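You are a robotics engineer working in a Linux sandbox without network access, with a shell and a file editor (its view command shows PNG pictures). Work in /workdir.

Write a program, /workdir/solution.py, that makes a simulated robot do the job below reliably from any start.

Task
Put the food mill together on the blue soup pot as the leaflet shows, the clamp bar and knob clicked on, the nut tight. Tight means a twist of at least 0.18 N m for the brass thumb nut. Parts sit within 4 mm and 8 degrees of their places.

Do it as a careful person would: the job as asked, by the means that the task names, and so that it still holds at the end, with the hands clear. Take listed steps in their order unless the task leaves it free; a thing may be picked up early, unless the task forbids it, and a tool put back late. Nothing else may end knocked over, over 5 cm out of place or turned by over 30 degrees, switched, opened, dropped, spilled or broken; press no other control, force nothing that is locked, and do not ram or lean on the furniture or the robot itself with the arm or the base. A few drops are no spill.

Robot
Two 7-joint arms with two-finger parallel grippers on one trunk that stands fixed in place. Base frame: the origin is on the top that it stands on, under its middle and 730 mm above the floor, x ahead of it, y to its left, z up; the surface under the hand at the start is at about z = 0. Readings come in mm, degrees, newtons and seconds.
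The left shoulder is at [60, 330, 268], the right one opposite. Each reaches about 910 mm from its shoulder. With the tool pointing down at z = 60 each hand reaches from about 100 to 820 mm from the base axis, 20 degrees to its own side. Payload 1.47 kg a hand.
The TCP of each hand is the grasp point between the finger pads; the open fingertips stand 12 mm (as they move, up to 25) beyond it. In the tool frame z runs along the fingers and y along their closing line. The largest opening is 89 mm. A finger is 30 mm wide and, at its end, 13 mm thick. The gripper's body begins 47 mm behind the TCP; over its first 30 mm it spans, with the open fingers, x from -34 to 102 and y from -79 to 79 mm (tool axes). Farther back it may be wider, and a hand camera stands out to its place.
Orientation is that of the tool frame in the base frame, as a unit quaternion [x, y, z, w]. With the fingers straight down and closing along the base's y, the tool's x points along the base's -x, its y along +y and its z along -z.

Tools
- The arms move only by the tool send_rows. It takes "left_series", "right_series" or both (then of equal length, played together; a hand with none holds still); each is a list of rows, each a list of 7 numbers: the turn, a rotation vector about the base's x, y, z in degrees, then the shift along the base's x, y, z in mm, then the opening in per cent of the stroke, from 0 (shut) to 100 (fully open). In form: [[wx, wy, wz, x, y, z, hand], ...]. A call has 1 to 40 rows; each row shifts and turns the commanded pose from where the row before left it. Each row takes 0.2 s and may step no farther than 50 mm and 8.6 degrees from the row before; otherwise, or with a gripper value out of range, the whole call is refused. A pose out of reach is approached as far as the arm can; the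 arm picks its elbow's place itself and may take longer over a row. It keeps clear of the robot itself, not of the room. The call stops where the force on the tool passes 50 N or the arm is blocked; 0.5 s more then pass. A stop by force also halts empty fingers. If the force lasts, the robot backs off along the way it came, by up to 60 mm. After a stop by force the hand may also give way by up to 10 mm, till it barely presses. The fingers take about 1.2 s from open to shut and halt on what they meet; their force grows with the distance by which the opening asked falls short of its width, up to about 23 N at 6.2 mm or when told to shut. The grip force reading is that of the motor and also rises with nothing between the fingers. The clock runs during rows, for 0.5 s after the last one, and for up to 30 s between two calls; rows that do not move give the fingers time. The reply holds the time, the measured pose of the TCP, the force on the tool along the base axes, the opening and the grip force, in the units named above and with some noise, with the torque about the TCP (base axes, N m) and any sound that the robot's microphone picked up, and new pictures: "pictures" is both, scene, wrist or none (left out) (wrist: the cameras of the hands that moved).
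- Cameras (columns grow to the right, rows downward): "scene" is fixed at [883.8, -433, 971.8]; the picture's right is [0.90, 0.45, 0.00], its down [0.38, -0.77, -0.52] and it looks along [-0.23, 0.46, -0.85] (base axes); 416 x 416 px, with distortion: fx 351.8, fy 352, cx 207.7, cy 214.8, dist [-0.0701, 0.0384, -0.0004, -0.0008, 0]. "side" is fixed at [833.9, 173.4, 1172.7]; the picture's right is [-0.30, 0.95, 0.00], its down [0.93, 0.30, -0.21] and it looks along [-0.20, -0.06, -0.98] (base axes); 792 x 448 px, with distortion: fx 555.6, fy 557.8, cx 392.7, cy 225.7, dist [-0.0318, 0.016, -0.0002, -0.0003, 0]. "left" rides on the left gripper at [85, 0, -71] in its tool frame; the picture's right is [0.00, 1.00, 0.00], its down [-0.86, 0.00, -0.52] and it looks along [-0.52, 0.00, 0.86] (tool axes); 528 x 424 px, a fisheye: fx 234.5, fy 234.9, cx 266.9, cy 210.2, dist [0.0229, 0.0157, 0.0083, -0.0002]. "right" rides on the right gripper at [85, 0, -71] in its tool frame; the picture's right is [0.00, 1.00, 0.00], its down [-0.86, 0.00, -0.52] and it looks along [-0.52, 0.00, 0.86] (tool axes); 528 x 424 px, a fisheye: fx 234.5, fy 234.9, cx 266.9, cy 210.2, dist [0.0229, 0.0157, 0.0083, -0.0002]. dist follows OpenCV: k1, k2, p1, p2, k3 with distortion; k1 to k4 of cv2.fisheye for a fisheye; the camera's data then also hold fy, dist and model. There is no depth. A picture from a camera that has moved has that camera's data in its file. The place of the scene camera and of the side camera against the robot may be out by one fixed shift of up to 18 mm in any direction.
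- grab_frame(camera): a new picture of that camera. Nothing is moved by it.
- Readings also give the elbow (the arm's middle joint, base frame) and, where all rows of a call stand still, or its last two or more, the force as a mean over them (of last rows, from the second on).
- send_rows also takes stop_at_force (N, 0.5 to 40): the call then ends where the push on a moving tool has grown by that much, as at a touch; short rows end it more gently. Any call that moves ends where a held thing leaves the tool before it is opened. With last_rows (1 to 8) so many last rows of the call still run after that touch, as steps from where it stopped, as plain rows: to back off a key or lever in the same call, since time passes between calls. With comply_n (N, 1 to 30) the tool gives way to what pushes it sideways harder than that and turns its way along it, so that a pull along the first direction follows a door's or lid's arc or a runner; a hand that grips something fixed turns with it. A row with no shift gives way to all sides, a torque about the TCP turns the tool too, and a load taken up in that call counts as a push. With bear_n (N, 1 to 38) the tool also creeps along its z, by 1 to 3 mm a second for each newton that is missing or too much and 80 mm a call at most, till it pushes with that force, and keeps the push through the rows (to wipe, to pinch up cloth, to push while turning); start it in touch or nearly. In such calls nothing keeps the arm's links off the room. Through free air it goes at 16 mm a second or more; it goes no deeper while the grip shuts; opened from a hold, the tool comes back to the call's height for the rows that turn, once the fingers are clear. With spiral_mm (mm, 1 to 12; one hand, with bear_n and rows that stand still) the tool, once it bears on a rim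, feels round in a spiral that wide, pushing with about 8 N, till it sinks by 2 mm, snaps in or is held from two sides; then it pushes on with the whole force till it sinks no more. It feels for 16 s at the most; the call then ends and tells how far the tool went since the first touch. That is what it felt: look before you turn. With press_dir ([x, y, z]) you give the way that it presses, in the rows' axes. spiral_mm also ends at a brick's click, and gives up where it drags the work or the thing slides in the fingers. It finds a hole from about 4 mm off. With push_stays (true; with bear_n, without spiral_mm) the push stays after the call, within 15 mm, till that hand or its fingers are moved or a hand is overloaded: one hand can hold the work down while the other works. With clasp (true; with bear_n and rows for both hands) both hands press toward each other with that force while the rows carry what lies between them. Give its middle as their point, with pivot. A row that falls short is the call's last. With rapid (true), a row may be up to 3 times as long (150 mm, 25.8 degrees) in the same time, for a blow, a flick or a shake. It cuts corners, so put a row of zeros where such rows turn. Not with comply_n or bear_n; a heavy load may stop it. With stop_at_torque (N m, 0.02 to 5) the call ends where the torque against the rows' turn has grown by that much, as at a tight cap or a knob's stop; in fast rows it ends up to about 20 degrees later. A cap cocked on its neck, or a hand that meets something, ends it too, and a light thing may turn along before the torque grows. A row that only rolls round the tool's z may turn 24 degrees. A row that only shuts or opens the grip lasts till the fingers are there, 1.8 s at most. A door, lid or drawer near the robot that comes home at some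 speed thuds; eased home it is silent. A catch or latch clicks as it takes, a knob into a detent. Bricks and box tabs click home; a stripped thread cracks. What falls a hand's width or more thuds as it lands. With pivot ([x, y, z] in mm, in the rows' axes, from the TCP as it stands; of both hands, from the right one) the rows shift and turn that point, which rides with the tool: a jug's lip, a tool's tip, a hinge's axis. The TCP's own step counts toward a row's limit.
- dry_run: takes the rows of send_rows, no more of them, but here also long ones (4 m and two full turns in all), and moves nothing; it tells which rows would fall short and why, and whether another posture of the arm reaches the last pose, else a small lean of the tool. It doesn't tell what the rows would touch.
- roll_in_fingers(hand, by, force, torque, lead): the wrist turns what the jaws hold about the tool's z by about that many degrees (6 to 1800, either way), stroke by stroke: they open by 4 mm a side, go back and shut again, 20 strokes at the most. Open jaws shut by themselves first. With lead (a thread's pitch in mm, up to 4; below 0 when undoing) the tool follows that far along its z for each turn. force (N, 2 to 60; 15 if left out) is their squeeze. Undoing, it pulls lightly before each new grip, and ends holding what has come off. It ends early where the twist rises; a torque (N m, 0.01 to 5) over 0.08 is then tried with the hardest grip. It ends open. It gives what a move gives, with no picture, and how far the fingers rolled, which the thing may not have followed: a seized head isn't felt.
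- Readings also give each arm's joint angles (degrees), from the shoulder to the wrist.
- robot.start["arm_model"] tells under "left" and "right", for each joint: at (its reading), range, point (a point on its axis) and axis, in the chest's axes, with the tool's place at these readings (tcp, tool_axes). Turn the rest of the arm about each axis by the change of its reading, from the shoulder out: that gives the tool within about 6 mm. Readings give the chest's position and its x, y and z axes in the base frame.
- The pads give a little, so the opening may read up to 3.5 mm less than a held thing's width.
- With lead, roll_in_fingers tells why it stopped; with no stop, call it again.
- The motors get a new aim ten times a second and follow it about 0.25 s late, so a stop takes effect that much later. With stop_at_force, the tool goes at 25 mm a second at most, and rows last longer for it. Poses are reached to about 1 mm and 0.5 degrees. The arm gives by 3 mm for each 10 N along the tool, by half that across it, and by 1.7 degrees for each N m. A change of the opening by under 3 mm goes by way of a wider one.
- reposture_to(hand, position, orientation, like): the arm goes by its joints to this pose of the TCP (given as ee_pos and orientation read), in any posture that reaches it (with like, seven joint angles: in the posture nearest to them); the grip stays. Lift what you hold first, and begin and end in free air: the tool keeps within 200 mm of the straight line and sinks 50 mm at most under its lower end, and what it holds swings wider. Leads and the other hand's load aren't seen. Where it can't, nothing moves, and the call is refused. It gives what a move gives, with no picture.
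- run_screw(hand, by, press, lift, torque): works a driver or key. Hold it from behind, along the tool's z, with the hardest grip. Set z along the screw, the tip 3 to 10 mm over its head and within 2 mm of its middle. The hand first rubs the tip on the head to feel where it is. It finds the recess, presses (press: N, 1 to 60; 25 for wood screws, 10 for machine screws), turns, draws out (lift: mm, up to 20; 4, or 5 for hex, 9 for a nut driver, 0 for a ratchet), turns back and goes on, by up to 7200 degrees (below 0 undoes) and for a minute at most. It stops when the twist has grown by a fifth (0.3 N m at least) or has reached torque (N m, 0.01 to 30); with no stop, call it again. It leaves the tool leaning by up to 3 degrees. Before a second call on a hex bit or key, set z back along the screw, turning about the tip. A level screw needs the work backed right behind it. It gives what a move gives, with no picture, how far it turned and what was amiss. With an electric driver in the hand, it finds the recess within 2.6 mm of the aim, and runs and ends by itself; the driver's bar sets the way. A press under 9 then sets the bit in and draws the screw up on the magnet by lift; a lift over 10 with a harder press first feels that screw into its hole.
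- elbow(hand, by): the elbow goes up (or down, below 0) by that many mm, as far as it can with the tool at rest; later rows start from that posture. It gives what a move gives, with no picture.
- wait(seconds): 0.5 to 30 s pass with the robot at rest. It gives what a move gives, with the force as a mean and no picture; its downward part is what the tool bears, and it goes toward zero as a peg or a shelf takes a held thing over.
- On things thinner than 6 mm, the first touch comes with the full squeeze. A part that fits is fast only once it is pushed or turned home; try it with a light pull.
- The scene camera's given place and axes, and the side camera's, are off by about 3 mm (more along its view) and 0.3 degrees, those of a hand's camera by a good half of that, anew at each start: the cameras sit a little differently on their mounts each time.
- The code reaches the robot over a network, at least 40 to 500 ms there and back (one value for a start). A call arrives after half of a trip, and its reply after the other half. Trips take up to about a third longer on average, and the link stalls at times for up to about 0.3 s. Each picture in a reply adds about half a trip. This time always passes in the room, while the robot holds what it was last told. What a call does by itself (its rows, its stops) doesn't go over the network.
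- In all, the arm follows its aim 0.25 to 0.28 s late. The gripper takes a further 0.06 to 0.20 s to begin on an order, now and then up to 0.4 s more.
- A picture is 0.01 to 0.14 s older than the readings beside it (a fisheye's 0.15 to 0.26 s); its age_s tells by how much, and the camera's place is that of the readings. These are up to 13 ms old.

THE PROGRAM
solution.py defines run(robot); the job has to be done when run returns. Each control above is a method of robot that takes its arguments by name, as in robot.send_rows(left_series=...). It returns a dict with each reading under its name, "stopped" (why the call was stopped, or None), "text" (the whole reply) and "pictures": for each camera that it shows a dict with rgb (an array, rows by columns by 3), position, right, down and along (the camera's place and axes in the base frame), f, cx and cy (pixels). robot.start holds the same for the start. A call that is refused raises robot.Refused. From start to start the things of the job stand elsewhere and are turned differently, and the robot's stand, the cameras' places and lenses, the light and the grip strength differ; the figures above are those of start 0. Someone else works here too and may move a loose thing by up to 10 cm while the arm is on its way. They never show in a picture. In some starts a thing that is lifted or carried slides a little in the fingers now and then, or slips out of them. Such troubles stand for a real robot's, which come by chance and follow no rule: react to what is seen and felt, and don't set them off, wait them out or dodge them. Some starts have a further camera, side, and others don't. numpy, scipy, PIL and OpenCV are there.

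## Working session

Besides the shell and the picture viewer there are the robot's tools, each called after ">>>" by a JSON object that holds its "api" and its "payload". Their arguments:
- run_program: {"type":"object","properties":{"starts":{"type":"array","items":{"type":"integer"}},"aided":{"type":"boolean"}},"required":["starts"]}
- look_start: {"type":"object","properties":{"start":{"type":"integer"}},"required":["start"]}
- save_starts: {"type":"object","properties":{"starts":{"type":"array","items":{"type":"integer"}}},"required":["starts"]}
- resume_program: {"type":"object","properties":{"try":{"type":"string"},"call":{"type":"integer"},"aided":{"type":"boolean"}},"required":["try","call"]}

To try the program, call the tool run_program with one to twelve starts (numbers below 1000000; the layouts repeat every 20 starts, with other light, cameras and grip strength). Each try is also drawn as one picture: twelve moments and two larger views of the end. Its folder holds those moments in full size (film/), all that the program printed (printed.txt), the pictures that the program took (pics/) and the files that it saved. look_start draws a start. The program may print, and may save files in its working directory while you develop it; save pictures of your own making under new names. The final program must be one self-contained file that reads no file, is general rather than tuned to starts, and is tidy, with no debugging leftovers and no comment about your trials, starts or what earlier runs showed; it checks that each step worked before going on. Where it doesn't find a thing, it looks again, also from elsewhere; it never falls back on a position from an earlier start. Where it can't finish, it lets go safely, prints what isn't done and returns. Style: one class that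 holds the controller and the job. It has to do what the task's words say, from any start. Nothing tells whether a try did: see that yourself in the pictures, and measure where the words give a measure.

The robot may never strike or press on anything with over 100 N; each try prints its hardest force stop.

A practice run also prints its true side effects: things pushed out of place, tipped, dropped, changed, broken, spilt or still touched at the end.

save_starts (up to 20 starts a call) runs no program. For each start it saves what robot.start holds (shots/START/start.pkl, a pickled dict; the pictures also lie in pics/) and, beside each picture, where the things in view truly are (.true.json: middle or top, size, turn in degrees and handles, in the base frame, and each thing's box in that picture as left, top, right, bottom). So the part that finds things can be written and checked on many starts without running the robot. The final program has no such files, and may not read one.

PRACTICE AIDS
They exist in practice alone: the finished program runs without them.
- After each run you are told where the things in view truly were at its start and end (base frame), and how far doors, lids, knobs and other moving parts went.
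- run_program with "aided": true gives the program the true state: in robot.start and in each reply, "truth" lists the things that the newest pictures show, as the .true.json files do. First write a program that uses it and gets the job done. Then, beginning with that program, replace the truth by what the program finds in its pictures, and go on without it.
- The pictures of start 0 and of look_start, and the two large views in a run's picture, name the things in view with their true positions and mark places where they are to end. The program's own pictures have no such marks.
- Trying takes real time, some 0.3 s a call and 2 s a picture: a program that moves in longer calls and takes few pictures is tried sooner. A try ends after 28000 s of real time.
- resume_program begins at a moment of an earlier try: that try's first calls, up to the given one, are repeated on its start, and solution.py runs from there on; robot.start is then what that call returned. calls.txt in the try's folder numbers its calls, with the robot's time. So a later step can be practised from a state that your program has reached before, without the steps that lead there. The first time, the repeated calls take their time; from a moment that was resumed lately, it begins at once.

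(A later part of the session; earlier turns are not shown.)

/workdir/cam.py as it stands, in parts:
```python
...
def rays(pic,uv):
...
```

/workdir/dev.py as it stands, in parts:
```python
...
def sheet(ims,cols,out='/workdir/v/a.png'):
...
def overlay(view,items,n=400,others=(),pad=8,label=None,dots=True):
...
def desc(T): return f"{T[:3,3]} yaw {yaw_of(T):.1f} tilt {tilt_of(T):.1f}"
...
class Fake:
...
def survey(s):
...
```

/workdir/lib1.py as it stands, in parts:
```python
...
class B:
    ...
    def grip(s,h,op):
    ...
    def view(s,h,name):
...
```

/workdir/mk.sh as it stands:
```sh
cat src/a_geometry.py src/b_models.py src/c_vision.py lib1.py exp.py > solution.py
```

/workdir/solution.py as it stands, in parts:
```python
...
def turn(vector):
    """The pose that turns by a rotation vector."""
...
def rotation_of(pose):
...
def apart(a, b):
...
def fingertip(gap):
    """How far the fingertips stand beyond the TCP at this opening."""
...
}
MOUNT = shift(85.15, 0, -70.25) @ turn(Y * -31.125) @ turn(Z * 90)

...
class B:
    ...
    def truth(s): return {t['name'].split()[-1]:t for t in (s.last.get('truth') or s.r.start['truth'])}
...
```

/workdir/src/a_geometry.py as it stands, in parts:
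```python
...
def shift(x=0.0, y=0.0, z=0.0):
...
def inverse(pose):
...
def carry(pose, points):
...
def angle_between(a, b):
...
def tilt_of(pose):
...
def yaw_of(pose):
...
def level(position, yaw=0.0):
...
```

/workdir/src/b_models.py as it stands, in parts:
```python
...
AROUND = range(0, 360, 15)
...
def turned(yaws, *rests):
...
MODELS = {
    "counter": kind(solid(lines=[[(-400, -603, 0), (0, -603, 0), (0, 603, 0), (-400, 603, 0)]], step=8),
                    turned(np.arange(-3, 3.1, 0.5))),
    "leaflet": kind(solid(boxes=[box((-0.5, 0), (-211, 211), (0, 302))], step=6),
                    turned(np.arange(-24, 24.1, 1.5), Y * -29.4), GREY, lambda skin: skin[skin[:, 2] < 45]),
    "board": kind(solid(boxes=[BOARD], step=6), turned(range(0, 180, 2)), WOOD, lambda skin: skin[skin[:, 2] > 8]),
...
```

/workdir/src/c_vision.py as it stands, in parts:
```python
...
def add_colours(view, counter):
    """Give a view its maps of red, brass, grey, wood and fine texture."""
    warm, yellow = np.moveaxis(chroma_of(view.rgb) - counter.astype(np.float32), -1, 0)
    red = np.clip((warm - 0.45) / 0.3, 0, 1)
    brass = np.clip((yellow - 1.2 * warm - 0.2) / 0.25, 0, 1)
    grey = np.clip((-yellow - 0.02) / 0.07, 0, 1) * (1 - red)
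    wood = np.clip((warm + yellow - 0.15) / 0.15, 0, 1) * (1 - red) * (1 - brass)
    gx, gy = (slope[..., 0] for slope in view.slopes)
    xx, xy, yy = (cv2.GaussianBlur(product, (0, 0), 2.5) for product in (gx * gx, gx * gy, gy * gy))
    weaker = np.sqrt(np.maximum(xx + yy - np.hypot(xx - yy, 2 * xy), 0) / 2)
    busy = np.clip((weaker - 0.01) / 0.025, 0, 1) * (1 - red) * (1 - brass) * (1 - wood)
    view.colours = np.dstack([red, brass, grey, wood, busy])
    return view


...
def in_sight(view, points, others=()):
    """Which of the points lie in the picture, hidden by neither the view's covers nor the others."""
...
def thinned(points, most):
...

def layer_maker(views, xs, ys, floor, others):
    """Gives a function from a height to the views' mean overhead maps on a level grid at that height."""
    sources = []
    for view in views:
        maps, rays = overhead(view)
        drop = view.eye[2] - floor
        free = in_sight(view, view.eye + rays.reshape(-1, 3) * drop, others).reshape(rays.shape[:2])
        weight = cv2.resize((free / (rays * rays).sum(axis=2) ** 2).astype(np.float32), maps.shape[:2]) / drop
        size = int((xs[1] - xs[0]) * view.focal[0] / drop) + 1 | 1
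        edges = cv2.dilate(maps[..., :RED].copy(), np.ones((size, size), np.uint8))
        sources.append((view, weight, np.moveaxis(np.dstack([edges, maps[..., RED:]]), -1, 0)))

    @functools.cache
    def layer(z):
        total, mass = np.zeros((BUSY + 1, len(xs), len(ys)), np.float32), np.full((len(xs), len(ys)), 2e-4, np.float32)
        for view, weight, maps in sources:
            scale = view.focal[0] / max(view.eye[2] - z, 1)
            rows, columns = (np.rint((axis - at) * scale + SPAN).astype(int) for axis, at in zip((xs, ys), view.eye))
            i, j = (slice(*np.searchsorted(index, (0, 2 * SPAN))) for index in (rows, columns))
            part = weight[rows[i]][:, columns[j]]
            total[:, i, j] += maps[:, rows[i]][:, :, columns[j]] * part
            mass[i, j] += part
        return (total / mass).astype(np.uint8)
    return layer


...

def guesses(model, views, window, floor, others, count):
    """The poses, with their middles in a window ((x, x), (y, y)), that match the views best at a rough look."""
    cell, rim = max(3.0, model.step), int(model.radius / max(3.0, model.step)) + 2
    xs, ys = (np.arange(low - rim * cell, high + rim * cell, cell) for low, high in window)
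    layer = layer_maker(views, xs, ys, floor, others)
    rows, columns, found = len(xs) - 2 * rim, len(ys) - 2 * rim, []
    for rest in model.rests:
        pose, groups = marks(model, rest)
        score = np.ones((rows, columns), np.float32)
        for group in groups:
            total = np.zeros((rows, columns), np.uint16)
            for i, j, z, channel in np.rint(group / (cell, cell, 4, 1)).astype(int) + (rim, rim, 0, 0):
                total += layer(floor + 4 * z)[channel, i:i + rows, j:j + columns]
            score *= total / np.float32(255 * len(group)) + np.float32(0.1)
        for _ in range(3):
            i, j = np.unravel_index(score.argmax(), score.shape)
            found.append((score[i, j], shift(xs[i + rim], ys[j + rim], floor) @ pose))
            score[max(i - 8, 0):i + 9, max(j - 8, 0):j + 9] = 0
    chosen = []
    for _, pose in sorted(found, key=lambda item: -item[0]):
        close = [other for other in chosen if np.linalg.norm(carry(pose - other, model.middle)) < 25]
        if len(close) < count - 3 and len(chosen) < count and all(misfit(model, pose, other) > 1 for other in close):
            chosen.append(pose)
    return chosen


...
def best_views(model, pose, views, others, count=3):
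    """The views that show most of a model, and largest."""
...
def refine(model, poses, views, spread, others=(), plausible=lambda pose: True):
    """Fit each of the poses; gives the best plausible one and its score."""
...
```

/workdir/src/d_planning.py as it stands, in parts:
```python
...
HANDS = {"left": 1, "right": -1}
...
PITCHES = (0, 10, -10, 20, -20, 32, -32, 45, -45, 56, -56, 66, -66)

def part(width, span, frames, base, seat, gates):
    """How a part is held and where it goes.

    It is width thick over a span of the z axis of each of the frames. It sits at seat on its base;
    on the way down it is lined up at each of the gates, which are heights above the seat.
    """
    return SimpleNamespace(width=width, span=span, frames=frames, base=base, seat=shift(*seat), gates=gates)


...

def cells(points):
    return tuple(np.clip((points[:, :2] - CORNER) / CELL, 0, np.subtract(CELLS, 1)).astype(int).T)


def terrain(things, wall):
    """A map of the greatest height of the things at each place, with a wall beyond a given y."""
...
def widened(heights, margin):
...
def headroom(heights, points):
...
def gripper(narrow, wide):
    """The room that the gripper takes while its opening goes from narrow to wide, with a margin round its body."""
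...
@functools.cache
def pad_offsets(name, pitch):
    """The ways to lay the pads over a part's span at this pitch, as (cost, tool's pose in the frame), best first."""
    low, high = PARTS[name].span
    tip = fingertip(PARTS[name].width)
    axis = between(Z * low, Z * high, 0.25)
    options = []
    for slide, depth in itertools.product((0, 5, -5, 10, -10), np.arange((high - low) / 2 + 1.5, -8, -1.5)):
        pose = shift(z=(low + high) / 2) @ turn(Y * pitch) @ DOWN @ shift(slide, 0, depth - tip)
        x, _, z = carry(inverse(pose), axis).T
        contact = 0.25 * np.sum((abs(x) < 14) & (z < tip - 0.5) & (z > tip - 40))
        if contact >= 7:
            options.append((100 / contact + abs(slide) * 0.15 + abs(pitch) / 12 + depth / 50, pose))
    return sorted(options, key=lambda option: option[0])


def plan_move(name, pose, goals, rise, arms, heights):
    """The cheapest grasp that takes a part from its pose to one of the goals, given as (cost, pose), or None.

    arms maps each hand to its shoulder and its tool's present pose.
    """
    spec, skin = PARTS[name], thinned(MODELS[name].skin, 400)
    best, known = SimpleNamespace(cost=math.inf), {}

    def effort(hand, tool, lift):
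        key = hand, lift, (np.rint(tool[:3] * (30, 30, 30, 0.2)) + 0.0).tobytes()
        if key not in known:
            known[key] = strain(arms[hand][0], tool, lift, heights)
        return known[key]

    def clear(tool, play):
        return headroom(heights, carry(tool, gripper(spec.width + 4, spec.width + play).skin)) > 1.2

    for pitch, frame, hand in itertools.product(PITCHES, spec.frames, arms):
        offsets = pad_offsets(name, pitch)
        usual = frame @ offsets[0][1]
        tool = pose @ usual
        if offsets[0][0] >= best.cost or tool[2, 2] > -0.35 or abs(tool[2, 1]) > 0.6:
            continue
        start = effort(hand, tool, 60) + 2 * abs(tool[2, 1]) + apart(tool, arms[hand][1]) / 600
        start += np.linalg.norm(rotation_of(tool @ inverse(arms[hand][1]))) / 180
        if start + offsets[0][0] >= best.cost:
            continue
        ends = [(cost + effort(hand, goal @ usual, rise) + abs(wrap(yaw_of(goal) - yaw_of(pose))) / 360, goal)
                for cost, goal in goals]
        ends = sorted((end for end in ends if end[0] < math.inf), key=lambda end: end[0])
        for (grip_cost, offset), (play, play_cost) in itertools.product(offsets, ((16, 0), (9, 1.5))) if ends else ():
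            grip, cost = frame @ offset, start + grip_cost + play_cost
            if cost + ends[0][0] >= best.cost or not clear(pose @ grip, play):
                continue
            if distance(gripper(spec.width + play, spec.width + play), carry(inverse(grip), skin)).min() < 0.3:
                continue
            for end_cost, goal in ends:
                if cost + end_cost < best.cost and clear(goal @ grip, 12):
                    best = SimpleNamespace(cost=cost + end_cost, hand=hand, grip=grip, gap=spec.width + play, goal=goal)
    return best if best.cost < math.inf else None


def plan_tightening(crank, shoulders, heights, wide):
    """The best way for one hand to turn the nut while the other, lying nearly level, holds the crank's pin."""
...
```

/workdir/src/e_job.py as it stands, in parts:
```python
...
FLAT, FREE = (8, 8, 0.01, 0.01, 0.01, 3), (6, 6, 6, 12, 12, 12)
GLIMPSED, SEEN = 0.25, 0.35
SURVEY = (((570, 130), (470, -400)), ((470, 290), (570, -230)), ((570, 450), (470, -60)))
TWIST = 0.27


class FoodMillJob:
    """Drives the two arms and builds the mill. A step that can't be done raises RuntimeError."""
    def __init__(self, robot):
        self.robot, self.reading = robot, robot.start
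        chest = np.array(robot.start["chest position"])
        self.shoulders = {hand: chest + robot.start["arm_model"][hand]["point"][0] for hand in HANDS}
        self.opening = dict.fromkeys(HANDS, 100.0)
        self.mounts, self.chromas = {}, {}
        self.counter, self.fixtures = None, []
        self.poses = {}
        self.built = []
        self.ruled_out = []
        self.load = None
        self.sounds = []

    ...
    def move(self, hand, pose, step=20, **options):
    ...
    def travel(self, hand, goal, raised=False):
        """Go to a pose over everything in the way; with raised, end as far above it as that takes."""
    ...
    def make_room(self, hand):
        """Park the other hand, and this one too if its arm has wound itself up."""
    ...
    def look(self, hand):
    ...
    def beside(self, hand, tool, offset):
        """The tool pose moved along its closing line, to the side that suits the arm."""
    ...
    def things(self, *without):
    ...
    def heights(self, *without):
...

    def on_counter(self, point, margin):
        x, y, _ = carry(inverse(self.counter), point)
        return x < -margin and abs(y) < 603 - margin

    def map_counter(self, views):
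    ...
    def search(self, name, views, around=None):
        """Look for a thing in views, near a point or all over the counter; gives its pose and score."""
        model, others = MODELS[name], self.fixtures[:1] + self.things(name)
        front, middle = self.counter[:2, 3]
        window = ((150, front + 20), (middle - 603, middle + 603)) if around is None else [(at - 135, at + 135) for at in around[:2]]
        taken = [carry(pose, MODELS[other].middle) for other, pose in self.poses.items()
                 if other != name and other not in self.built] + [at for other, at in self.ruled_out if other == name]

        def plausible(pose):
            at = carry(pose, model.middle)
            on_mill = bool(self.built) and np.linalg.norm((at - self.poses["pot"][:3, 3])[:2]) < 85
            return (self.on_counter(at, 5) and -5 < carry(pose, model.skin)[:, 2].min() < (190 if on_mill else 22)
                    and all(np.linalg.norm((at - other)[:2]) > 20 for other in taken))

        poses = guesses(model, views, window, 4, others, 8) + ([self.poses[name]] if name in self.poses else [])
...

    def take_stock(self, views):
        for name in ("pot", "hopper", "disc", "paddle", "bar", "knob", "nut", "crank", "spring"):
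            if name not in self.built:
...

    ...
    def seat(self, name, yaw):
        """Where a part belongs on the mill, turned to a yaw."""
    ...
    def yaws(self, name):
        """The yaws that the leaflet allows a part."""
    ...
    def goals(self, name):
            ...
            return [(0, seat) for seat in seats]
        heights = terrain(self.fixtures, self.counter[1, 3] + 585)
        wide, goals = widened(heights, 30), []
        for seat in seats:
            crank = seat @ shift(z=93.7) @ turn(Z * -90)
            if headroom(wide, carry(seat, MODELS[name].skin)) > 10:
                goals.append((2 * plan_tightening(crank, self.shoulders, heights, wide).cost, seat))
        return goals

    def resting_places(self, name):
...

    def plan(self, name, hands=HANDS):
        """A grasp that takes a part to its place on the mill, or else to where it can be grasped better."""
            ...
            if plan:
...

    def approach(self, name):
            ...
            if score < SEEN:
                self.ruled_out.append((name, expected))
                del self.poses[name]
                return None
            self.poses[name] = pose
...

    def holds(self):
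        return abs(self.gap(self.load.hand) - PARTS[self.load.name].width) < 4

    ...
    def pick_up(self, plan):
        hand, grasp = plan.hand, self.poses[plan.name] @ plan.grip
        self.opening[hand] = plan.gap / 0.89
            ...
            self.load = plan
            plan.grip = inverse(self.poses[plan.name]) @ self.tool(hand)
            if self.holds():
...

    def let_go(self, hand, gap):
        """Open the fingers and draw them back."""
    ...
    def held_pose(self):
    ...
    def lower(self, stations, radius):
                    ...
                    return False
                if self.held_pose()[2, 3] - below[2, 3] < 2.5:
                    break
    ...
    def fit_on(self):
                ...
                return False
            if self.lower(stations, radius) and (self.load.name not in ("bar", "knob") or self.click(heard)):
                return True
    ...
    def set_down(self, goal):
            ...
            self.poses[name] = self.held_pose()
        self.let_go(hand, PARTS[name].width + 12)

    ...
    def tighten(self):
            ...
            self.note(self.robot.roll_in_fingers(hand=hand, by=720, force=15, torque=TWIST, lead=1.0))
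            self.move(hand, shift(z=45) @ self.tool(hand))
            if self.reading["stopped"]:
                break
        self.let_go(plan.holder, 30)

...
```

View /workdir/v/a.png

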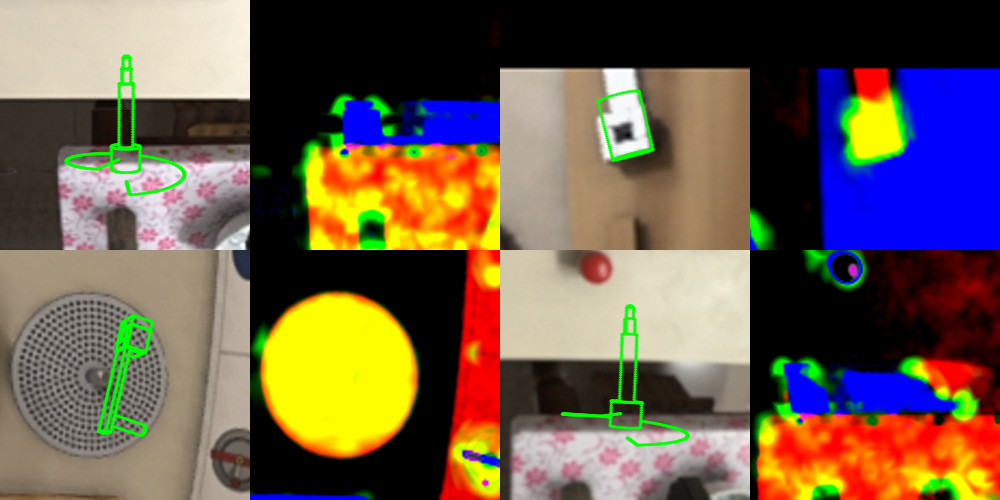

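```bash
cd /workdir; cat > ed.py <<'E'
def sub(f,a,b):
    import glob
    f=glob.glob(f'/workdir/src/{f}_*.py')[0]
    s=open(f).read(); assert s.count(a)==1,(f,a,s.count(a)); open(f,'w').write(s.replace(a,b))
E
python3 - <<'E'
from ed import sub
sub('c',"grey = np.clip((-yellow - 0.02) / 0.07, 0, 1) * (1 - red)","grey = np.clip((-yellow - 0.015) / 0.05, 0, 1) * (1 - red)")
sub('c','''def layer_maker(views, xs, ys, floor, others):
    """Gives a function from a height to the views' mean overhead maps on a level grid at that height."""
    sources = []''','''def layer_maker(views, xs, ys, floor, others, free):
    """Gives a function from a height to the views' mean overhead maps on the free part of a level grid that high."""
    mask = free(np.stack(np.meshgrid(xs, ys, 0, indexing="ij"), axis=-1).reshape(-1, 3)).reshape(len(xs), len(ys))
    sources = []''')
sub('c','''            free = in_sight''' if False else '''        free = in_sight(view, view.eye + rays.reshape(-1, 3) * drop, others).reshape(rays.shape[:2])
        weight = cv2.resize((free / ''','''        seen = in_sight(view, view.eye + rays.reshape(-1, 3) * drop, others).reshape(rays.shape[:2])
        weight = cv2.resize((seen / ''')
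sub('c',"return (total / mass).astype(np.uint8)","return (total * mask / mass).astype(np.uint8)")
sub('c',"def guesses(model, views, window, floor, others, count):","def guesses(model, views, window, floor, others, count, free=lambda points: np.ones(len(points), bool)):")
sub('c',"layer_maker(views, xs, ys, floor, others)\n    rows","layer_maker(views, xs, ys, floor, others, free)\n    rows")
sub('c',"if np.linalg.norm(carry(pose - other, model.middle)) < 25]\n        if len(close) < count - 3 and","if np.linalg.norm(carry(pose - other, model.middle)) < 40]\n        if len(close) < count / 2 and")
sub('e','''    def on_counter(self, point, margin):
        x, y, _ = carry(inverse(self.counter), point)
        return x < -margin and abs(y) < 603 - margin
''','''    def on_counter(self, points, margin):
        x, y, _ = carry(inverse(self.counter), points).T
        return (x < -margin) & (abs(y) < 603 - margin)
''')
s=open('src/e_job.py').read(); i=s.index("        taken = [carry"); j=s.index("    def take_stock")
s=s[:i]+'''        loose = self.things(name, *self.built) + [(model, pose) for other, pose in self.ruled_out if other == name]
        taken = terrain([(thing, shift(z=20) @ pose) for thing, pose in loose + self.fixtures[3:] * (around is None)], math.inf)

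        def free(points):
            return self.on_counter(points, -5) & (taken[cells(points)] == 0)

        def plausible(pose):
            skin = carry(pose, model.skin)
            on_mill = self.built and np.linalg.norm(skin.mean(axis=0)[:2] - self.poses["pot"][:2, 3]) < 85
            return free(skin).mean() > 0.55 and -7 < skin[:, 2].min() < (190 if on_mill else 24)

        poses = guesses(model, views, window, 4, others, 10, free) + ([self.poses[name]] if name in self.poses else [])
        return refine(model, poses, views, FREE, others, plausible)

'''+s[j:]
s=s.replace("loose + self.fixtures[3:] * (around is None)]","loose]").replace('''                self.ruled_out.append((name, expected))
                del self.poses[name]
''','''                self.ruled_out.append((name, self.poses.pop(name)))
''')
open('src/e_job.py','w').write(s)
E
export OMP_NUM_THREADS=1; python3 t10.py 0 1 2 3 4 5 6 7 8 9 > /tmp/a.txt 2>&1 & python3 t10.py 10 11 12 13 14 15 16 17 18 19 > /tmp/b.txt 2>&1; wait; cat /tmp/a.txt /tmp/b.txt | sed 's/leaf.*pot/pot/'
```

```text
0 True pot 0.72 hopper 0.55 disc 0.84 paddle 0.62 bar 0.68 knob 0.76 nut 0.79 crank 0.61 spring 0.55 12
1 True pot 0.64 hopper 0.43 disc 0.82 paddle 0.65 bar 0.75 knob 0.50 nut 0.49 crank 0.57 spring 0.46 13
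2 True pot 0.56 hopper 0.54 disc 0.75 paddle 0.61 bar 0.73 knob 0.35 nut 0.47 crank 0.47 spring 0.41 12
3 True pot 0.66 hopper 0.62 disc 0.76 paddle 0.52 bar 0.68 knob 0.51 nut 0.57 crank 0.52 spring 0.45 14
4 True pot 0.60 hopper 0.48 disc 0.76 paddle 0.65 bar 0.61 knob 0.49 nut 0.40 BAD [ 0.25 -0.29 -0.32] tilt 32/0 yaw 0 crank 0.52 spring 0.40 15
5 True pot 0.65 hopper 0.66 disc 0.77 paddle 0.59 bar 0.65 knob 0.43 nut 0.51 crank 0.54 spring 0.57 14
6 True pot 0.62 hopper 0.45 disc 0.80 paddle 0.59 bar 0.73 knob 0.52 BAD [ 1.82 -1.91 -2.67] tilt 97/83 yaw 0 nut 0.72 crank 0.48 spring 0.47 14
7 True pot 0.64 hopper 0.62 disc 0.82 paddle 0.58 bar 0.56 knob 0.50 nut 0.64 crank 0.52 spring 0.51 13
8 True pot 0.68 hopper 0.55 disc 0.83 paddle 0.68 bar 0.64 knob 0.48 nut 0.72 crank 0.53 spring 0.54 13
9 True pot 0.74 hopper 0.70 disc 0.70 paddle 0.55 bar 0.69 knob 0.53 nut 0.65 crank 0.44 spring 0.55 13
10 True pot 0.67 hopper 0.62 disc 0.75 paddle 0.57 bar 0.69 knob 0.60 nut 0.63 crank 0.54 spring 0.53 12
11 True pot 0.67 hopper 0.57 disc 0.78 paddle 0.63 bar 0.79 knob 0.60 nut 0.60 crank 0.58 spring 0.53 13
12 True pot 0.66 hopper 0.66 disc 0.80 paddle 0.63 bar 0.67 knob 0.66 nut 0.62 crank 0.49 spring 0.51 14
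13 True pot 0.64 hopper 0.48 disc 0.77 paddle 0.57 bar 0.73 knob 0.46 nut 0.58 crank 0.56 spring 0.47 14
14 True pot 0.72 hopper 0.64 disc 0.65 paddle 0.59 bar 0.75 knob 0.72 nut 0.77 crank 0.52 spring 0.58 15
15 True pot 0.73 hopper 0.57 disc 0.74 paddle 0.61 bar 0.72 knob 0.50 nut 0.66 crank 0.50 spring 0.55 14
16 True pot 0.51 hopper 0.49 disc 0.76 paddle 0.51 bar 0.59 knob 0.39 nut 0.60 crank 0.45 spring 0.50 13
17 True pot 0.61 hopper 0.56 disc 0.73 paddle 0.64 bar 0.70 knob 0.46 nut 0.65 crank 0.53 spring 0.58 13
18 True pot 0.52 hopper 0.67 disc 0.71 paddle 0.57 bar 0.74 knob 0.53 nut 0.54 crank 0.54 spring 0.61 11
19 True pot 0.65 hopper 0.57 disc 0.78 paddle 0.61 bar 0.72 knob 0.41 nut 0.74 crank 0.50 spring 0.48 13
```

```bash
cd /workdir; export OMP_NUM_THREADS=1; cat > t15.py <<'E'
from dev import *
for s in map(int,sys.argv[1:]):
    J=FoodMillJob(Fake(s)); J.counter,J.fixtures,J.poses=pickle.load(open(f'worlds/{s}.pkl','rb')); J.built=['pot']; out=[]; T0=time.time()
    for n in PARTS:
        p=J.poses[n]
        if tilt_of(p)<8 or (s,n)==(4,'nut'):
            z=carry(p,MODELS[n].skin)[:,2].min(); fl=J.heights(*J.poses)[cells(p[None,:3,3])][0]
            J.poses[n]=level((*p[:2,3],fl if fl<10 else 8.5),yaw_of(p))
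        for k in range(3):
            t0=time.time(); pl=J.plan(n)
            if not pl: out.append(f'{n} NONE'); break
            pitch=angle_between(pl.grip[:3,2],-Z)
            out.append(f"{n}{'' if pl.final else '(RELAY)'} {pl.hand[0]} {pl.cost:.0f} p{pitch:.0f}"+(f' y{yaw_of(pl.goal):.0f}' if n=='hopper' else '')+(f' {time.time()-t0:.1f}s' if time.time()-t0>1.5 else '')+(' narrow' if pl.gap-PARTS[n].width<10 else ''))
            J.poses[n]=pl.goal if n!='spring' or not pl.final else J.seat(n,0)
            if pl.final: break
        if not pl: J.poses[n]=J.seat(n,J.yaws(n)[0])
        J.built.append(n)
        if n=='nut':
            t=plan_tightening(J.poses['crank'],J.shoulders,J.heights(),widened(terrain(J.fixtures,math.inf),30)); out.append(f"T {t.cost:.1f} {getattr(t,'turner','-')[0]}")
    print(s,' | '.join(out),round(time.time()-T0),flush=True)
E
python3 t15.py 0 1 2 3 4 5 6 7 8 9 > /tmp/a.txt 2>&1 & python3 t15.py 10 11 12 13 14 15 16 17 18 19 > /tmp/b.txt 2>&1; wait; cat /tmp/a.txt /tmp/b.txt
```

```text
0 hopper l 19 p18 y0 8.1s | disc l 6 p0 | paddle l 6 p0 | spring r 7 p0 1.5s | bar l 7 p0 | crank l 10 p0 | nut l 9 p0 | T 6.0 l | knob r 5 p0 11
1 hopper r 19 p18 y-165 7.6s | disc l 6 p0 | paddle l 4 p0 | spring r 8 p10 1.7s | bar l 6 p0 | crank NONE | nut r 14 p32 | T 6.0 r | knob r 23 p66 narrow 11
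2 hopper r 18 p18 y-150 8.0s | disc r 6 p0 | paddle l 4 p0 | spring r 7 p0 | bar l 7 p0 | crank r 15 p10 | nut r 13 p20 | T 6.0 l | knob r 5 p0 11
3 hopper r 19 p18 y180 8.8s | disc l 6 p0 | paddle l 7 p10 | spring r 7 p0 2.4s | bar l 7 p0 | crank l 10 p0 | nut r 9 p0 | T 6.0 r | knob r 5 p0 13
4 hopper r 18 p18 y-150 8.1s | disc l 6 p0 | paddle l 5 p0 | spring r 6 p0 | bar l 7 p0 | crank l 10 p0 | nut r 9 p0 | T 6.0 l | knob r 5 p0 11
5 hopper r 19 p18 y150 7.6s | disc l 6 p0 | paddle l 5 p0 | spring r 6 p0 | bar l 7 p0 | crank NONE | nut r 8 p0 | T 6.0 r | knob l 5 p0 11
6 hopper l 23 p18 y-60 7.7s | disc r 8 p0 | paddle l 9 p10 | spring r 9 p10 4.8s | bar l 9 p10 | crank r 13 p0 | nut r 12 p10 2.7s | T 8.3 r | knob r 17 p32 18
7 hopper r 19 p18 y150 10.8s | disc l 6 p0 | paddle l 5 p0 | spring l 7 p0 2.9s | bar l 7 p0 | crank l 19 p10 narrow | nut r 9 p0 | T 6.0 r | knob l 5 p0 16
8 hopper r 19 p18 y30 9.8s | disc l 6 p0 | paddle l 5 p0 | spring r 7 p0 1.6s | bar l 7 p0 | crank l 12 p0 narrow | nut r 9 p0 | T 6.0 l | knob l 5 p0 13
9 hopper l 19 p18 y-15 8.7s | disc l 6 p0 | paddle l 8 p20 | spring r 7 p0 | bar l 7 p0 | crank l 10 p0 | nut r 12 p0 | T 6.0 l | knob r 5 p0 13
10 hopper r 19 p18 y180 7.5s | disc r 6 p0 | paddle l 6 p10 | spring r 8 p0 3.3s | bar l 9 p10 | crank l 22 p20 narrow | nut r 9 p0 | T 6.3 r | knob r 6 p0 13
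11 hopper r 19 p18 y-15 7.6s | disc r 6 p0 | paddle l 4 p0 | spring r 7 p0 | bar l 7 p0 | crank l 18 p0 | nut r 11 p0 | T 6.0 l | knob l 6 p0 12
12 hopper r 19 p18 y150 8.1s | disc l 6 p0 | paddle l 5 p0 | spring r 7 p0 | bar l 7 p0 | crank NONE | nut l 8 p0 | T 6.0 r | knob r 5 p0 11
13 hopper r 19 p18 y15 7.8s | disc l 6 p0 | paddle l 7 p10 | spring r 18 p32 | bar l 6 p0 | crank l 11 p0 | nut r 10 p0 | T 6.0 l | knob r 5 p0 11
14 hopper r 19 p18 y0 8.2s | disc l 6 p0 | paddle l 5 p0 | spring r 8 p0 3.9s | bar l 7 p0 | crank l 10 p0 | nut r 11 p0 | T 6.0 l | knob r 5 p0 14
15 hopper r 18 p18 y-165 8.2s | disc r 6 p0 | paddle l 5 p0 | spring r 7 p0 | bar l 7 p0 | crank r 10 p0 | nut r 11 p10 | T 6.0 r | knob r 5 p0 12
16 hopper r 19 p18 y0 8.3s | disc l 6 p0 | paddle l 6 p10 | spring r 7 p0 2.0s | bar l 7 p0 | crank r 16 p10 | nut r 9 p0 | T 6.0 l | knob r 5 p0 12
17 hopper r 19 p18 y-165 6.3s | disc r 6 p0 | paddle l 6 p0 | spring r 7 p0 | bar l 8 p0 | crank l 13 p0 | nut r 17 p32 4.2s | T 6.0 r | knob l 6 p0 13
18 hopper r 22 p18 y180 7.2s | disc r 7 p0 | paddle l 7 p10 | spring NONE | bar l 9 p10 | crank l 15 p10 | nut r 10 p0 | T 7.6 r | knob l 8 p10 2.1s 12
19 hopper r 19 p18 y165 8.9s | disc l 6 p0 | paddle l 4 p0 | spring l 7 p0 1.5s | bar l 7 p0 | crank l 10 p0 | nut l 16 p10 2.7s | T 6.0 r | knob r 5 p0 14
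```

```bash
cd /workdir; export OMP_NUM_THREADS=1; cat > t14.py <<'E'
from dev import *
ims=[]
for s,n in((1,'crank'),(5,'crank'),(7,'crank'),(10,'crank'),(11,'crank'),(12,'crank'),(16,'crank'),(13,'spring'),(18,'spring'),(1,'knob'),(6,'knob'),(1,'nut'),(17,'nut'),(19,'nut'),(8,'crank')):
    J,V,T=survey(s); J.counter,J.fixtures,J.poses=pickle.load(open(f'worlds/{s}.pkl','rb')); p=J.poses.pop(n,None)
    t=T[n]; m=MODELS[n]; oth=J.fixtures[:1]+J.things()
    u=best_views(m,p,V,oth); print(s,n,desc(p),p[:3,2],'low',round(carry(p,m.skin)[:,2].min(),1),'err',carry(p,m.middle)-t['centre'],t['tilt'],[int(np.linalg.norm((p[:3,3]-x)[:2])) for x in J.shoulders.values()])
    ims.append(overlay(u[0],[(m,p)]+J.fixtures[1:],n=260,pad=25,label=f'{s} {n}'))
sheet(ims,5)
E
python3 t14.py
```

```text
1 crank [649.19 238.09   6.32] yaw -135.0 tilt 0.6 [0.01 0.01 1.  ] low 6.2 err [ 0.85  0.81 -2.51] 0 [596, 818]
5 crank [489.26 124.28  -1.58] yaw 179.3 tilt 4.7 [ 0.08 -0.01  1.  ] low -2.5 err [2.29 0.57 0.71] 0 [476, 624]
7 crank [718.35 479.32   0.33] yaw 120.0 tilt 10.2 [ 0.17 -0.03  0.98] low -2.4 err [ 0.08  0.05 -2.61] 12 [674, 1043]
10 crank [698.48 223.06  -0.25] yaw -139.1 tilt 13.8 [0.24 0.02 0.97] low -3.9 err [ 0.8   0.57 -4.02] 15 [647, 844]
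11 crank [694.28 358.31   1.5 ] yaw 112.6 tilt 11.7 [ 0.2  -0.02  0.98] low -1.5 err [ 0.9  -0.97 -2.18] 14 [634, 935]
12 crank [570.69 173.8    6.84] yaw -16.3 tilt 27.1 [-0.1  -0.44  0.89] low 1.5 err [ 0.27 -0.1   1.33] 28 [534, 717]
16 crank [721.43  -4.88  -3.14] yaw -96.7 tilt 4.9 [-0.    0.09  1.  ] low -4.2 err [-0.18 -1.6  -0.8 ] 0 [741, 737]
13 spring [ 642.64 -444.88   11.64] yaw 85.8 tilt 94.8 [ 0.07  0.99 -0.08] low -0.2 err [-1.3   1.03  0.38] 90 [969, 593]
18 spring [ 665.79 -391.58    9.13] yaw 0.1 tilt 87.8 [1.   0.   0.04] low -0.2 err [-1.22  1.45 -0.3 ] 90 [942, 608]
1 knob [ 678.03 -252.34    8.98] yaw -4.3 tilt 81.6 [ 0.99 -0.08  0.15] low -1.4 err [-0.27 -0.83 -1.25] 85 [849, 622]
6 knob [ 581.61 -148.15   12.75] yaw -71.3 tilt 97.3 [ 0.33 -0.94 -0.13] low -3.3 err [ 1.82 -1.91 -2.67] 83 [707, 552]
1 nut [ 672.31 -375.43    8.63] yaw 0.0 tilt 37.1 [0.6  0.01 0.8 ] low 0.7 err [-1.96 -0.35  0.83] 31 [934, 613]
17 nut [ 371.01 -121.94   -1.39] yaw 0.0 tilt 4.1 [-0.04 -0.06  1.  ] low -2.3 err [-0.26 -0.41 -1.61] 0 [548, 374]
19 nut [640.06  52.05  -2.76] yaw 0.1 tilt 10.2 [-0.16  0.07  0.98] low -5.1 err [ 1.84 -0.37 -3.08] 0 [643, 694]
8 crank [688.03 352.35  -2.09] yaw 89.3 tilt 1.6 [-0.02 -0.02  1.  ] low -2.5 err [ 0.07 -0.61 -1.72] 0 [628, 927]
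```

View /workdir/v/a.png

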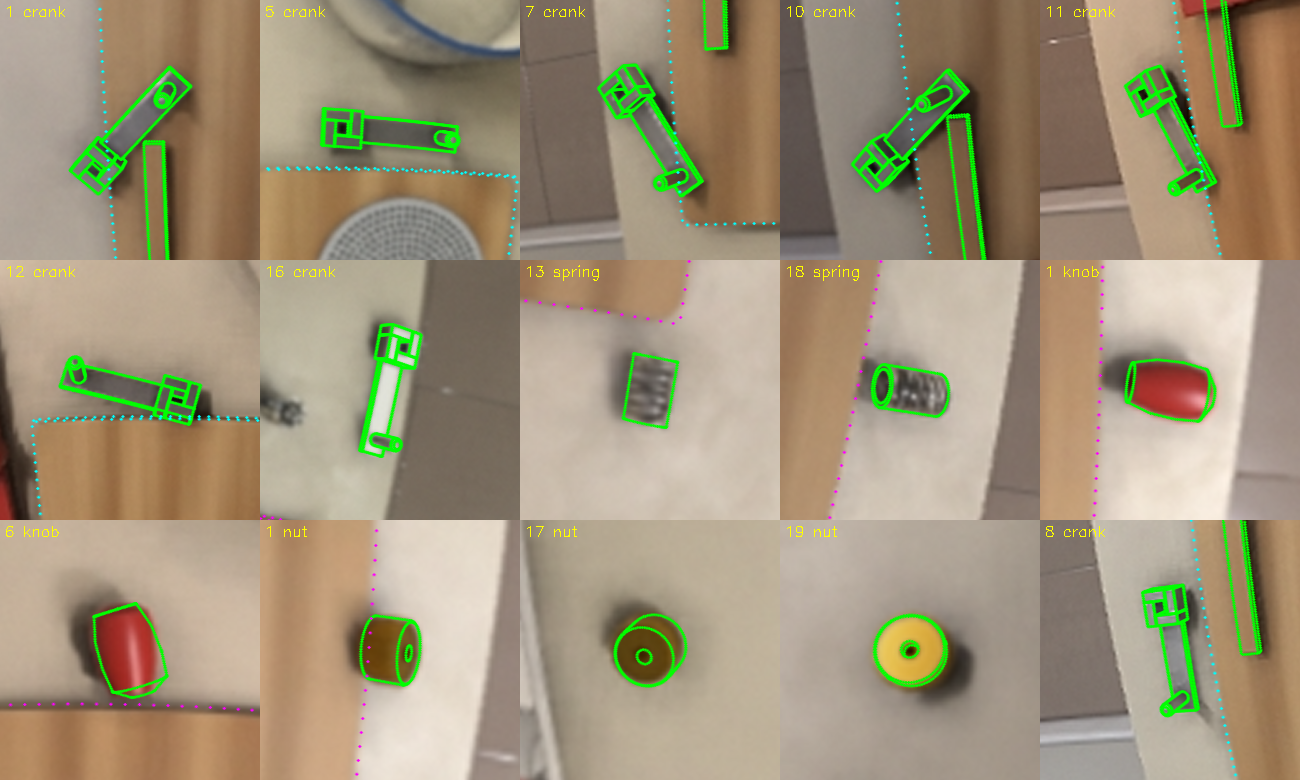

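```bash
cd /workdir; python3 - <<'E'
from ed import sub
s=open('src/d_planning.py').read()
i=s.index('def part('); j=s.index('def cells(')
s=s[:i]+'''def hold(width, span, frames, cost=0):
    """Where a part may be gripped: it is width thick over a span of the z axis of each of the frames."""
    return SimpleNamespace(width=width, span=span, frames=frames, cost=cost)


def part(base, seat, gates, *holds):
    """A part sits at seat on its base; on the way down it is lined up at the gates, which are heights above the seat."""
    return SimpleNamespace(base=base, seat=shift(*seat), gates=gates, holds=holds)


RIM = [turn(Z * bearing) @ shift(82, 0, 65) @ turn(Y * 18) @ turn(Z * side)
       for bearing in range(50, 311, 20) for side in (90, -90)]
PARTS = {
    "hopper": part("pot", (0, 0, 70.3), (45, 23), hold(6, (-28, 4), RIM)),
    "disc": part("hopper", (0, 0, 2.5), (90, 8), hold(11.6, (4, 24), turned(AROUND))),
    "paddle": part("disc", (0, 0, 3.2), (85, 17), hold(12.4, (54, 88), turned(AROUND))),
    "spring": part("paddle", (0, 0, 31), (100, 86, 61), hold(19.6, (1, 29), turned(AROUND))),
    "bar": part("paddle", (0, 0, 54.5), (78, 53, 28, 14), hold(26.6, (10, 30), turned((0, 180)))),
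    "crank": part("paddle", (0, 0, 88), (45, 29, 16), hold(22, (0, 13.8), turned((0, 180))),
                  hold(7.6, (4, 28), [shift(62) @ frame for frame in turned(AROUND)], 7)),
    "nut": part("paddle", (0, 0, 109), (26, 8), hold(26.6, (0, 15.6), turned(AROUND))),
    "knob": part("crank", (62, 0, 3.5), (48, 30), hold(25.6, (6, 34), turned(AROUND))),
}


'''+s[j:]
open('src/d_planning.py','w').write(s)
sub('d','''def pad_offsets(name, pitch):''','''def pad_offsets(width, low, high, pitch):''')
sub('d','''    low, high = PARTS[name].span
    tip = fingertip(PARTS[name].width)
''','''    tip = fingertip(width)
''')
sub('d','''    spec, skin = PARTS[name], thinned(MODELS[name].skin, 400)
''','''    skin = thinned(MODELS[name].skin, 400)
    sites = [(spec, frame) for spec in PARTS[name].holds for frame in spec.frames]
''')
sub('d','''    def clear(tool, play):
        return headroom(heights, carry(tool, gripper(spec.width + 4, spec.width + play).skin)) > 1.2

    for pitch, frame, hand in itertools.product(PITCHES, spec.frames, arms):
        offsets = pad_offsets(name, pitch)
''','''    def clear(tool, width, play):
        return headroom(heights, carry(tool, gripper(width + 4, width + play).skin)) > 1.2

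    for pitch, (spec, frame), hand in itertools.product(PITCHES, sites, arms):
        offsets = pad_offsets(spec.width, *spec.span, pitch)
''')
sub('d',"if offsets[0][0] >= best.cost or","if spec.cost + offsets[0][0] >= best.cost or")
sub('d',"start = effort(hand, tool, 60)","start = spec.cost + effort(hand, tool, 60)")
sub('d',"not clear(pose @ grip, play)","not clear(pose @ grip, spec.width, play)")
sub('d','''clear(goal @ grip, 12):
                    best = SimpleNamespace(cost=cost + end_cost, hand=hand, grip=grip, gap=spec.width + play, goal=goal)
    return best if best.cost < math.inf else None''','''clear(goal @ grip, spec.width, 12):
                    best = SimpleNamespace(cost=cost + end_cost, name=name, pose=pose, hand=hand, grip=grip, goal=goal,
                                           width=spec.width, gap=spec.width + play)
    return best''')
sub('d',"given as (cost, pose), or None.","given as (cost, pose).")
sub('d',"    arms maps each hand to its shoulder and its tool's present pose.","    arms maps each hand to its shoulder and its tool's present pose. The cost is infinite where there is none.")
s=open('src/e_job.py').read()
i=s.index('    def plan(self'); j=s.index('    def holds(self')
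s=s[:i]+'''    def plan(self, name, hands=HANDS, rough=False):
        """A grasp that takes a part to its place on the mill, or else to where it can be grasped better, or None.

        With rough, only the arms' reach counts.
        """
        arms = {hand: (self.shoulders[hand], self.tool(hand)) for hand in hands}
        heights = self.heights(name) - 500 * rough
        poses = [self.poses[name]] + [self.poses[name] @ END_FOR_END[name]] * (name == "spring")
        for final, goals, rise in ((True, self.goals, PARTS[name].gates[0]), (False, self.resting_places, 40)):
            plan = min((plan_move(name, pose, goals(name), rise, arms, heights) for pose in poses), key=lambda plan: plan.cost)
            if plan.cost < math.inf:
                plan.final = final
                return plan
        return None

    def approach(self, name):
        """Look at a part closely from two places over it; gives the grasp for it as it truly lies, or None."""
        plan = self.plan(name) or self.plan(name, rough=True)
        for _ in range(3):
            if not plan:
                raise RuntimeError(f"there is no way to grasp the {name}")
            hand, grasp, views = plan.hand, plan.pose @ plan.grip, []
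            self.make_room(hand)
            self.opening[hand] = 100.0
            for pose in (self.beside(hand, grasp @ shift(z=-90), 70), grasp @ shift(z=-55)):
                self.travel(hand, pose, raised=True)
                views.append(self.look(hand))
            expected = carry(self.poses[name], MODELS[name].middle)
            pose, score = self.search(name, views, expected)
            if score < SEEN:
                self.ruled_out.append((name, self.poses.pop(name)))
                return None
            self.poses[name] = pose
            plan = self.plan(name, [hand])
            if not plan or not plan.final:
                plan = self.plan(name)
            if plan and plan.hand == hand and np.linalg.norm(carry(pose, MODELS[name].middle) - expected) < 25:
                return plan
        return None

'''+s[j:]
s=s.replace("PARTS[self.load.name].width","self.load.width")
s=s.replace("grasp = plan.hand, self.poses[plan.name] @ plan.grip","grasp = plan.hand, plan.pose @ plan.grip").replace("inverse(self.poses[plan.name]) @ self.tool(hand)","inverse(plan.pose) @ self.tool(hand)")
s=s.replace("self.let_go(hand, PARTS[name].width + 12)","self.let_go(hand, self.load.width + 12)").replace("PARTS[name].width + 12","plan.width + 12")
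open('src/e_job.py','w').write(s)
sub('b','MOUNT = shift','END_FOR_END = {name: shift(z=length) @ turn(X * 180) for name, length in (("spring", 30), ("knob", 39))}\nMOUNT = shift')
sub('e','''        return refine(model, poses, views, FREE, others, plausible)
''','''        pose, score = refine(model, poses, views, FREE, others, plausible)
        if score and name in END_FOR_END:
            pose, score = refine(model, [pose, pose @ END_FOR_END[name]], views, FREE, others, plausible)
        return pose, score
''')
sub('e','''        heights = terrain(self.fixtures, self.counter[1, 3] + 585)
        wide, goals = widened(heights, 30), []
        for seat in seats:
            crank = seat @ shift(z=93.7) @ turn(Z * -90)
            if headroom(wide, carry(seat, MODELS[name].skin)) > 10:
                goals.append((2 * plan_tightening(crank, self.shoulders, heights, wide).cost, seat))
        return goals
''','''        if not self.hopper_costs:
            heights = terrain(self.fixtures, self.counter[1, 3] + 585)
            wide = widened(heights, 30)
            self.hopper_costs = [2 * plan_tightening(seat @ shift(z=93.7) @ turn(Z * -90), self.shoulders, heights, wide).cost
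                                 if headroom(wide, carry(seat, MODELS[name].skin)) > 10 else math.inf for seat in seats]
        return list(zip(self.hopper_costs, seats))
''')
sub('e',"        self.ruled_out = []\n","        self.ruled_out = []\n        self.hopper_costs = []\n")
sub('e',"if self.held_pose()[2, 3] - below[2, 3] < 2.5:","if self.held_pose()[2, 3] - below[2, 3] < (7 if last and self.load.name in CLICKING else 2.5):")
sub('e','TWIST = 0.27\n','CLICKING = ("bar", "knob")\nTWIST = 0.27\n')
sub('e','''self.load.name not in ("bar", "knob") or''','''self.load.name not in CLICKING or''')
sub('e','''            self.move(hand, shift(z=45) @ self.tool(hand))
            if self.reading["stopped"]:
                break
''','''            done = self.reading["stopped"] or self.reading["fingers rolled"] < 700
            self.move(hand, shift(z=45) @ self.tool(hand))
            if done:
                break
''')
E
cat > debug.py <<'E'


import pickle, time, traceback
np.set_printoptions(precision=1, suppress=True, linewidth=200)
LOG = SimpleNamespace(calls=0, looks=[], truth={}, job=None)
def desc(T): return f"{T[:3,3]} y{yaw_of(T):.1f} t{tilt_of(T):.1f}"
def say(*a): print(f"{LOG.job.reading['time_s']:.0f}s #{LOG.calls}", *a)
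def versus(name, pose):
    t = LOG.truth.get(name)
    if not t or pose is None: return ''
    return f"[err {carry(pose, MODELS[name].middle) - t['centre']} y{t['yaw']:.0f} t{t['tilt']}]"
def wrapm(name, after):
    f = getattr(FoodMillJob, name)
    def g(self, *a, **k):
        LOG.job = self
        r = f(self, *a, **k); after(self, r, *a, **k); return r
    setattr(FoodMillJob, name, g)
def _note(s, r, reply):
    LOG.calls += 1
    for t in reply.get('truth') or []: LOG.truth[{'arm': 'crank'}.get(t['name'].split()[-1], t['name'].split()[-1])] = t
    for l in reply['text'].split('\n'):
        if not l.startswith(('time_s', 'left_', 'right_', 'chest')) and 'allow a turn' not in l and 'so far' not in l: say('   !', l[:230])
wrapm('note', _note)
def _shots(s, r, hands):
    for hand, p, tool, gap in r:
        LOG.looks.append(dict(call=LOG.calls, hand=hand, png=cv2.imencode('.png', p['rgb'])[1], pic={k: v for k, v in p.items() if k != 'rgb'}, tool=tool, gap=gap,
                              poses=dict(s.poses), built=list(s.built), load=s.load and dict(vars(s.load)), truth=dict(LOG.truth), ruled=list(s.ruled_out)))
wrapm('shots', _shots)
wrapm('search', lambda s, r, name, views, around=None: say('search', name, f'{r[1]:.2f}', r[0] is not None and desc(r[0]), versus(name, r[0])) if around is not None or s.built else None)
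wrapm('approach', lambda s, p, name: say('APPROACH', name, p and f"{p.hand} final={p.final} cost {p.cost:.1f} w{p.width} gap {p.gap} grip {p.grip[:3,3]} pitch {angle_between(p.grip[:3,2],-Z):.0f} goalyaw {yaw_of(p.goal):.0f} j {np.round(s.reading[p.hand+'_joint angles']).astype(int)}"))
wrapm('pick_up', lambda s, r, p: say('pick_up', r, 'gap', s.gap(p.hand)))
_mg = FoodMillJob.measure_grip
def mg(s, view):
    g = s.load.grip; r = _mg(s, view); d = inverse(s.load.grip) @ g
    say('  grip', r, 'moved(tool)', (inverse(s.load.grip) - inverse(g))[:3, 3], rotation_of(d), f'{LOG.score:.2f}', 'gap', s.gap(s.load.hand), versus(s.load.name, s.held_pose())); return r
FoodMillJob.measure_grip = mg
_fe, _ft = fit_edges, fit_together
def fit_together(things, *a, **k):
    r = _ft(things, *a, **k); LOG.score = r[1]; LOG.scores = getattr(LOG, 'scores', [])[-3:] + [round(r[1], 2)]; return r
_tr = FoodMillJob.track
def tr(s, views, base):
    p, b = s.poses['pot'], s.poses[base]; r = _tr(s, views, base)
    say('  track', r, LOG.scores[-2:], 'pot', (s.poses['pot'] - p)[:3, 3], base, (s.poses[base] - b)[:3, 3], desc(s.poses[base])); return r
FoodMillJob.track = tr
_mv = FoodMillJob.move
def mv(s, hand, pose, step=20, **k):
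    r = _mv(s, hand, pose, step, **k)
    if 'stop_at_force' in k and (not r or apart(s.tool(hand), pose) > 1.5):
        say('    guarded', r, 'left', (s.tool(hand) - pose)[:3, 3], 'F', s.reading[hand + '_wrist_force'], s.load and 'part ' + desc(s.held_pose()))
    return r
FoodMillJob.move = mv
_st = FoodMillJob.settle
def st(s, hand, pose, within=0.3):
    c = LOG.calls; e = (s.tool(hand) - pose)[:3, 3]; _st(s, hand, pose, within)
    if LOG.calls - c > 2: say('    settle', LOG.calls - c, e, '->', (s.tool(hand) - pose)[:3, 3], rotation_of(s.tool(hand) @ inverse(pose)))
FoodMillJob.settle = st
wrapm('lower', lambda s, r, stations, radius: say('lower', r, desc(s.held_pose()), 'aim', desc(stations[-1])))
wrapm('click', lambda s, r, heard: say('click', r, desc(s.held_pose())))
wrapm('sits_right', lambda s, r, name, hand: say('SITS', name, r, LOG.scores[-2:], name in s.poses and (desc(s.poses[name]), 'off', (inverse(s.seat(name, 0)) @ s.poses[name])[:3, 3], versus(name, s.poses[name]))))
wrapm('survey', lambda s, r, *a: say('survey', a))
wrapm('set_down', lambda s, r, *a: say('set down'))
wrapm('tighten', lambda s, r: say('tightened', desc(s.poses['nut']), LOG.truth.get('nut')))
_run = run
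def run(robot):
    try:
        _run(robot)
    except Exception:
        print(traceback.format_exc()[-900:])
    j = LOG.job
    say('END', j.built, f'cpu {time.process_time():.0f}')
    pickle.dump(dict(looks=LOG.looks, mounts=j.mounts, chromas=j.chromas, counter=j.counter, fixtures=[p for _, p in j.fixtures], poses=j.poses), open('log.pkl', 'wb'))
E
echo 'cat src/*.py $1 > solution.py' > mk.sh; sh mk.sh debug.py; export OMP_NUM_THREADS=1; python3 t15.py 1 5 7 10 > /tmp/a.txt 2>&1 & python3 t15.py 12 13 18 6 > /tmp/b.txt 2>&1; wait; cat /tmp/a.txt /tmp/b.txt
```

```text
Traceback (most recent call last):
  File "/workdir/t15.py", line 10, in <module>
    t0=time.time(); pl=J.plan(n)
                       ~~~~~~^^^
  File "/workdir/src/e_job.py", line 300, in plan
    poses = [self.poses[name]] + [self.poses[name] @ END_FOR_END[name]] * (name == "spring")
                                                     ~~~~~~~~~~~^^^^^^
KeyError: 'hopper'
Traceback (most recent call last):
  File "/workdir/t15.py", line 10, in <module>
    t0=time.time(); pl=J.plan(n)
                       ~~~~~~^^^
  File "/workdir/src/e_job.py", line 300, in plan
    poses = [self.poses[name]] + [self.poses[name] @ END_FOR_END[name]] * (name == "spring")
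                                                     ~~~~~~~~~~~^^^^^^
KeyError: 'hopper'
```

```bash
cd /workdir; python3 - <<'E'
from ed import sub
sub('e','''[self.poses[name] @ END_FOR_END[name]] * (name == "spring")''','''([self.poses[name] @ END_FOR_END[name]] if name == "spring" else [])''')
E
sed -i "s/ p{pitch:.0f}\"/ p{pitch:.0f} w{pl.width}\"/; s/pl.gap-PARTS\[n\].width/pl.gap-pl.width/" t15.py; sh mk.sh debug.py; export OMP_NUM_THREADS=1; python3 t15.py 1 5 7 10 > /tmp/a.txt 2>&1 & python3 t15.py 12 13 18 6 > /tmp/b.txt 2>&1; wait; cat /tmp/a.txt /tmp/b.txt
```

```text
1 hopper r 19 p18 w6 y-165 7.7s | disc l 6 p0 w11.6 | paddle l 4 p0 w12.4 | spring r 8 p10 w19.6 1.8s | bar l 6 p0 w26.6 | crank l 14 p0 w7.6 | nut r 14 p32 w26.6 | T 6.0 r | knob r 23 p66 w25.6 narrow 12
5 hopper r 19 p18 w6 y150 6.7s | disc l 6 p0 w11.6 | paddle l 5 p0 w12.4 | spring r 6 p0 w19.6 | bar l 7 p0 w26.6 | crank r 15 p10 w7.6 1.9s | nut r 8 p0 w26.6 | T 6.0 r | knob l 5 p0 w25.6 11
7 hopper r 19 p18 w6 y150 7.7s | disc l 6 p0 w11.6 | paddle l 5 p0 w12.4 | spring l 7 p0 w19.6 2.2s | bar l 7 p0 w26.6 | crank l 15 p10 w7.6 | nut r 9 p0 w26.6 | T 6.0 r | knob l 5 p0 w25.6 12
10 hopper r 19 p18 w6 y180 7.4s | disc r 6 p0 w11.6 | paddle l 6 p10 w12.4 | spring r 8 p0 w19.6 3.4s | bar l 9 p10 w26.6 | crank l 15 p10 w7.6 | nut r 9 p0 w26.6 | T 6.3 r | knob r 6 p0 w25.6 13
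12 hopper r 19 p18 w6 y150 7.5s | disc l 6 p0 w11.6 | paddle l 5 p0 w12.4 | spring r 7 p0 w19.6 | bar l 7 p0 w26.6 | crank l 14 p0 w7.6 | nut l 8 p0 w26.6 | T 6.0 r | knob r 5 p0 w25.6 11
13 hopper r 19 p18 w6 y15 7.8s | disc l 6 p0 w11.6 | paddle l 7 p10 w12.4 | spring r 16 p20 w19.6 2.5s | bar l 6 p0 w26.6 | crank l 11 p0 w22 | nut r 10 p0 w26.6 | T 6.0 l | knob r 5 p0 w25.6 12
18 hopper r 22 p18 w6 y180 7.1s | disc r 7 p0 w11.6 | paddle l 7 p10 w12.4 | spring NONE | bar l 9 p10 w26.6 | crank l 15 p10 w22 | nut r 10 p0 w26.6 | T 7.6 r | knob l 8 p10 w25.6 1.5s 13
6 hopper l 23 p18 w6 y-60 8.2s | disc r 8 p0 w11.6 | paddle l 9 p10 w12.4 | spring r 9 p10 w19.6 3.7s | bar l 9 p10 w26.6 | crank r 13 p0 w7.6 | nut r 12 p10 w26.6 2.1s | T 8.3 r | knob r 17 p32 w25.6 17
```

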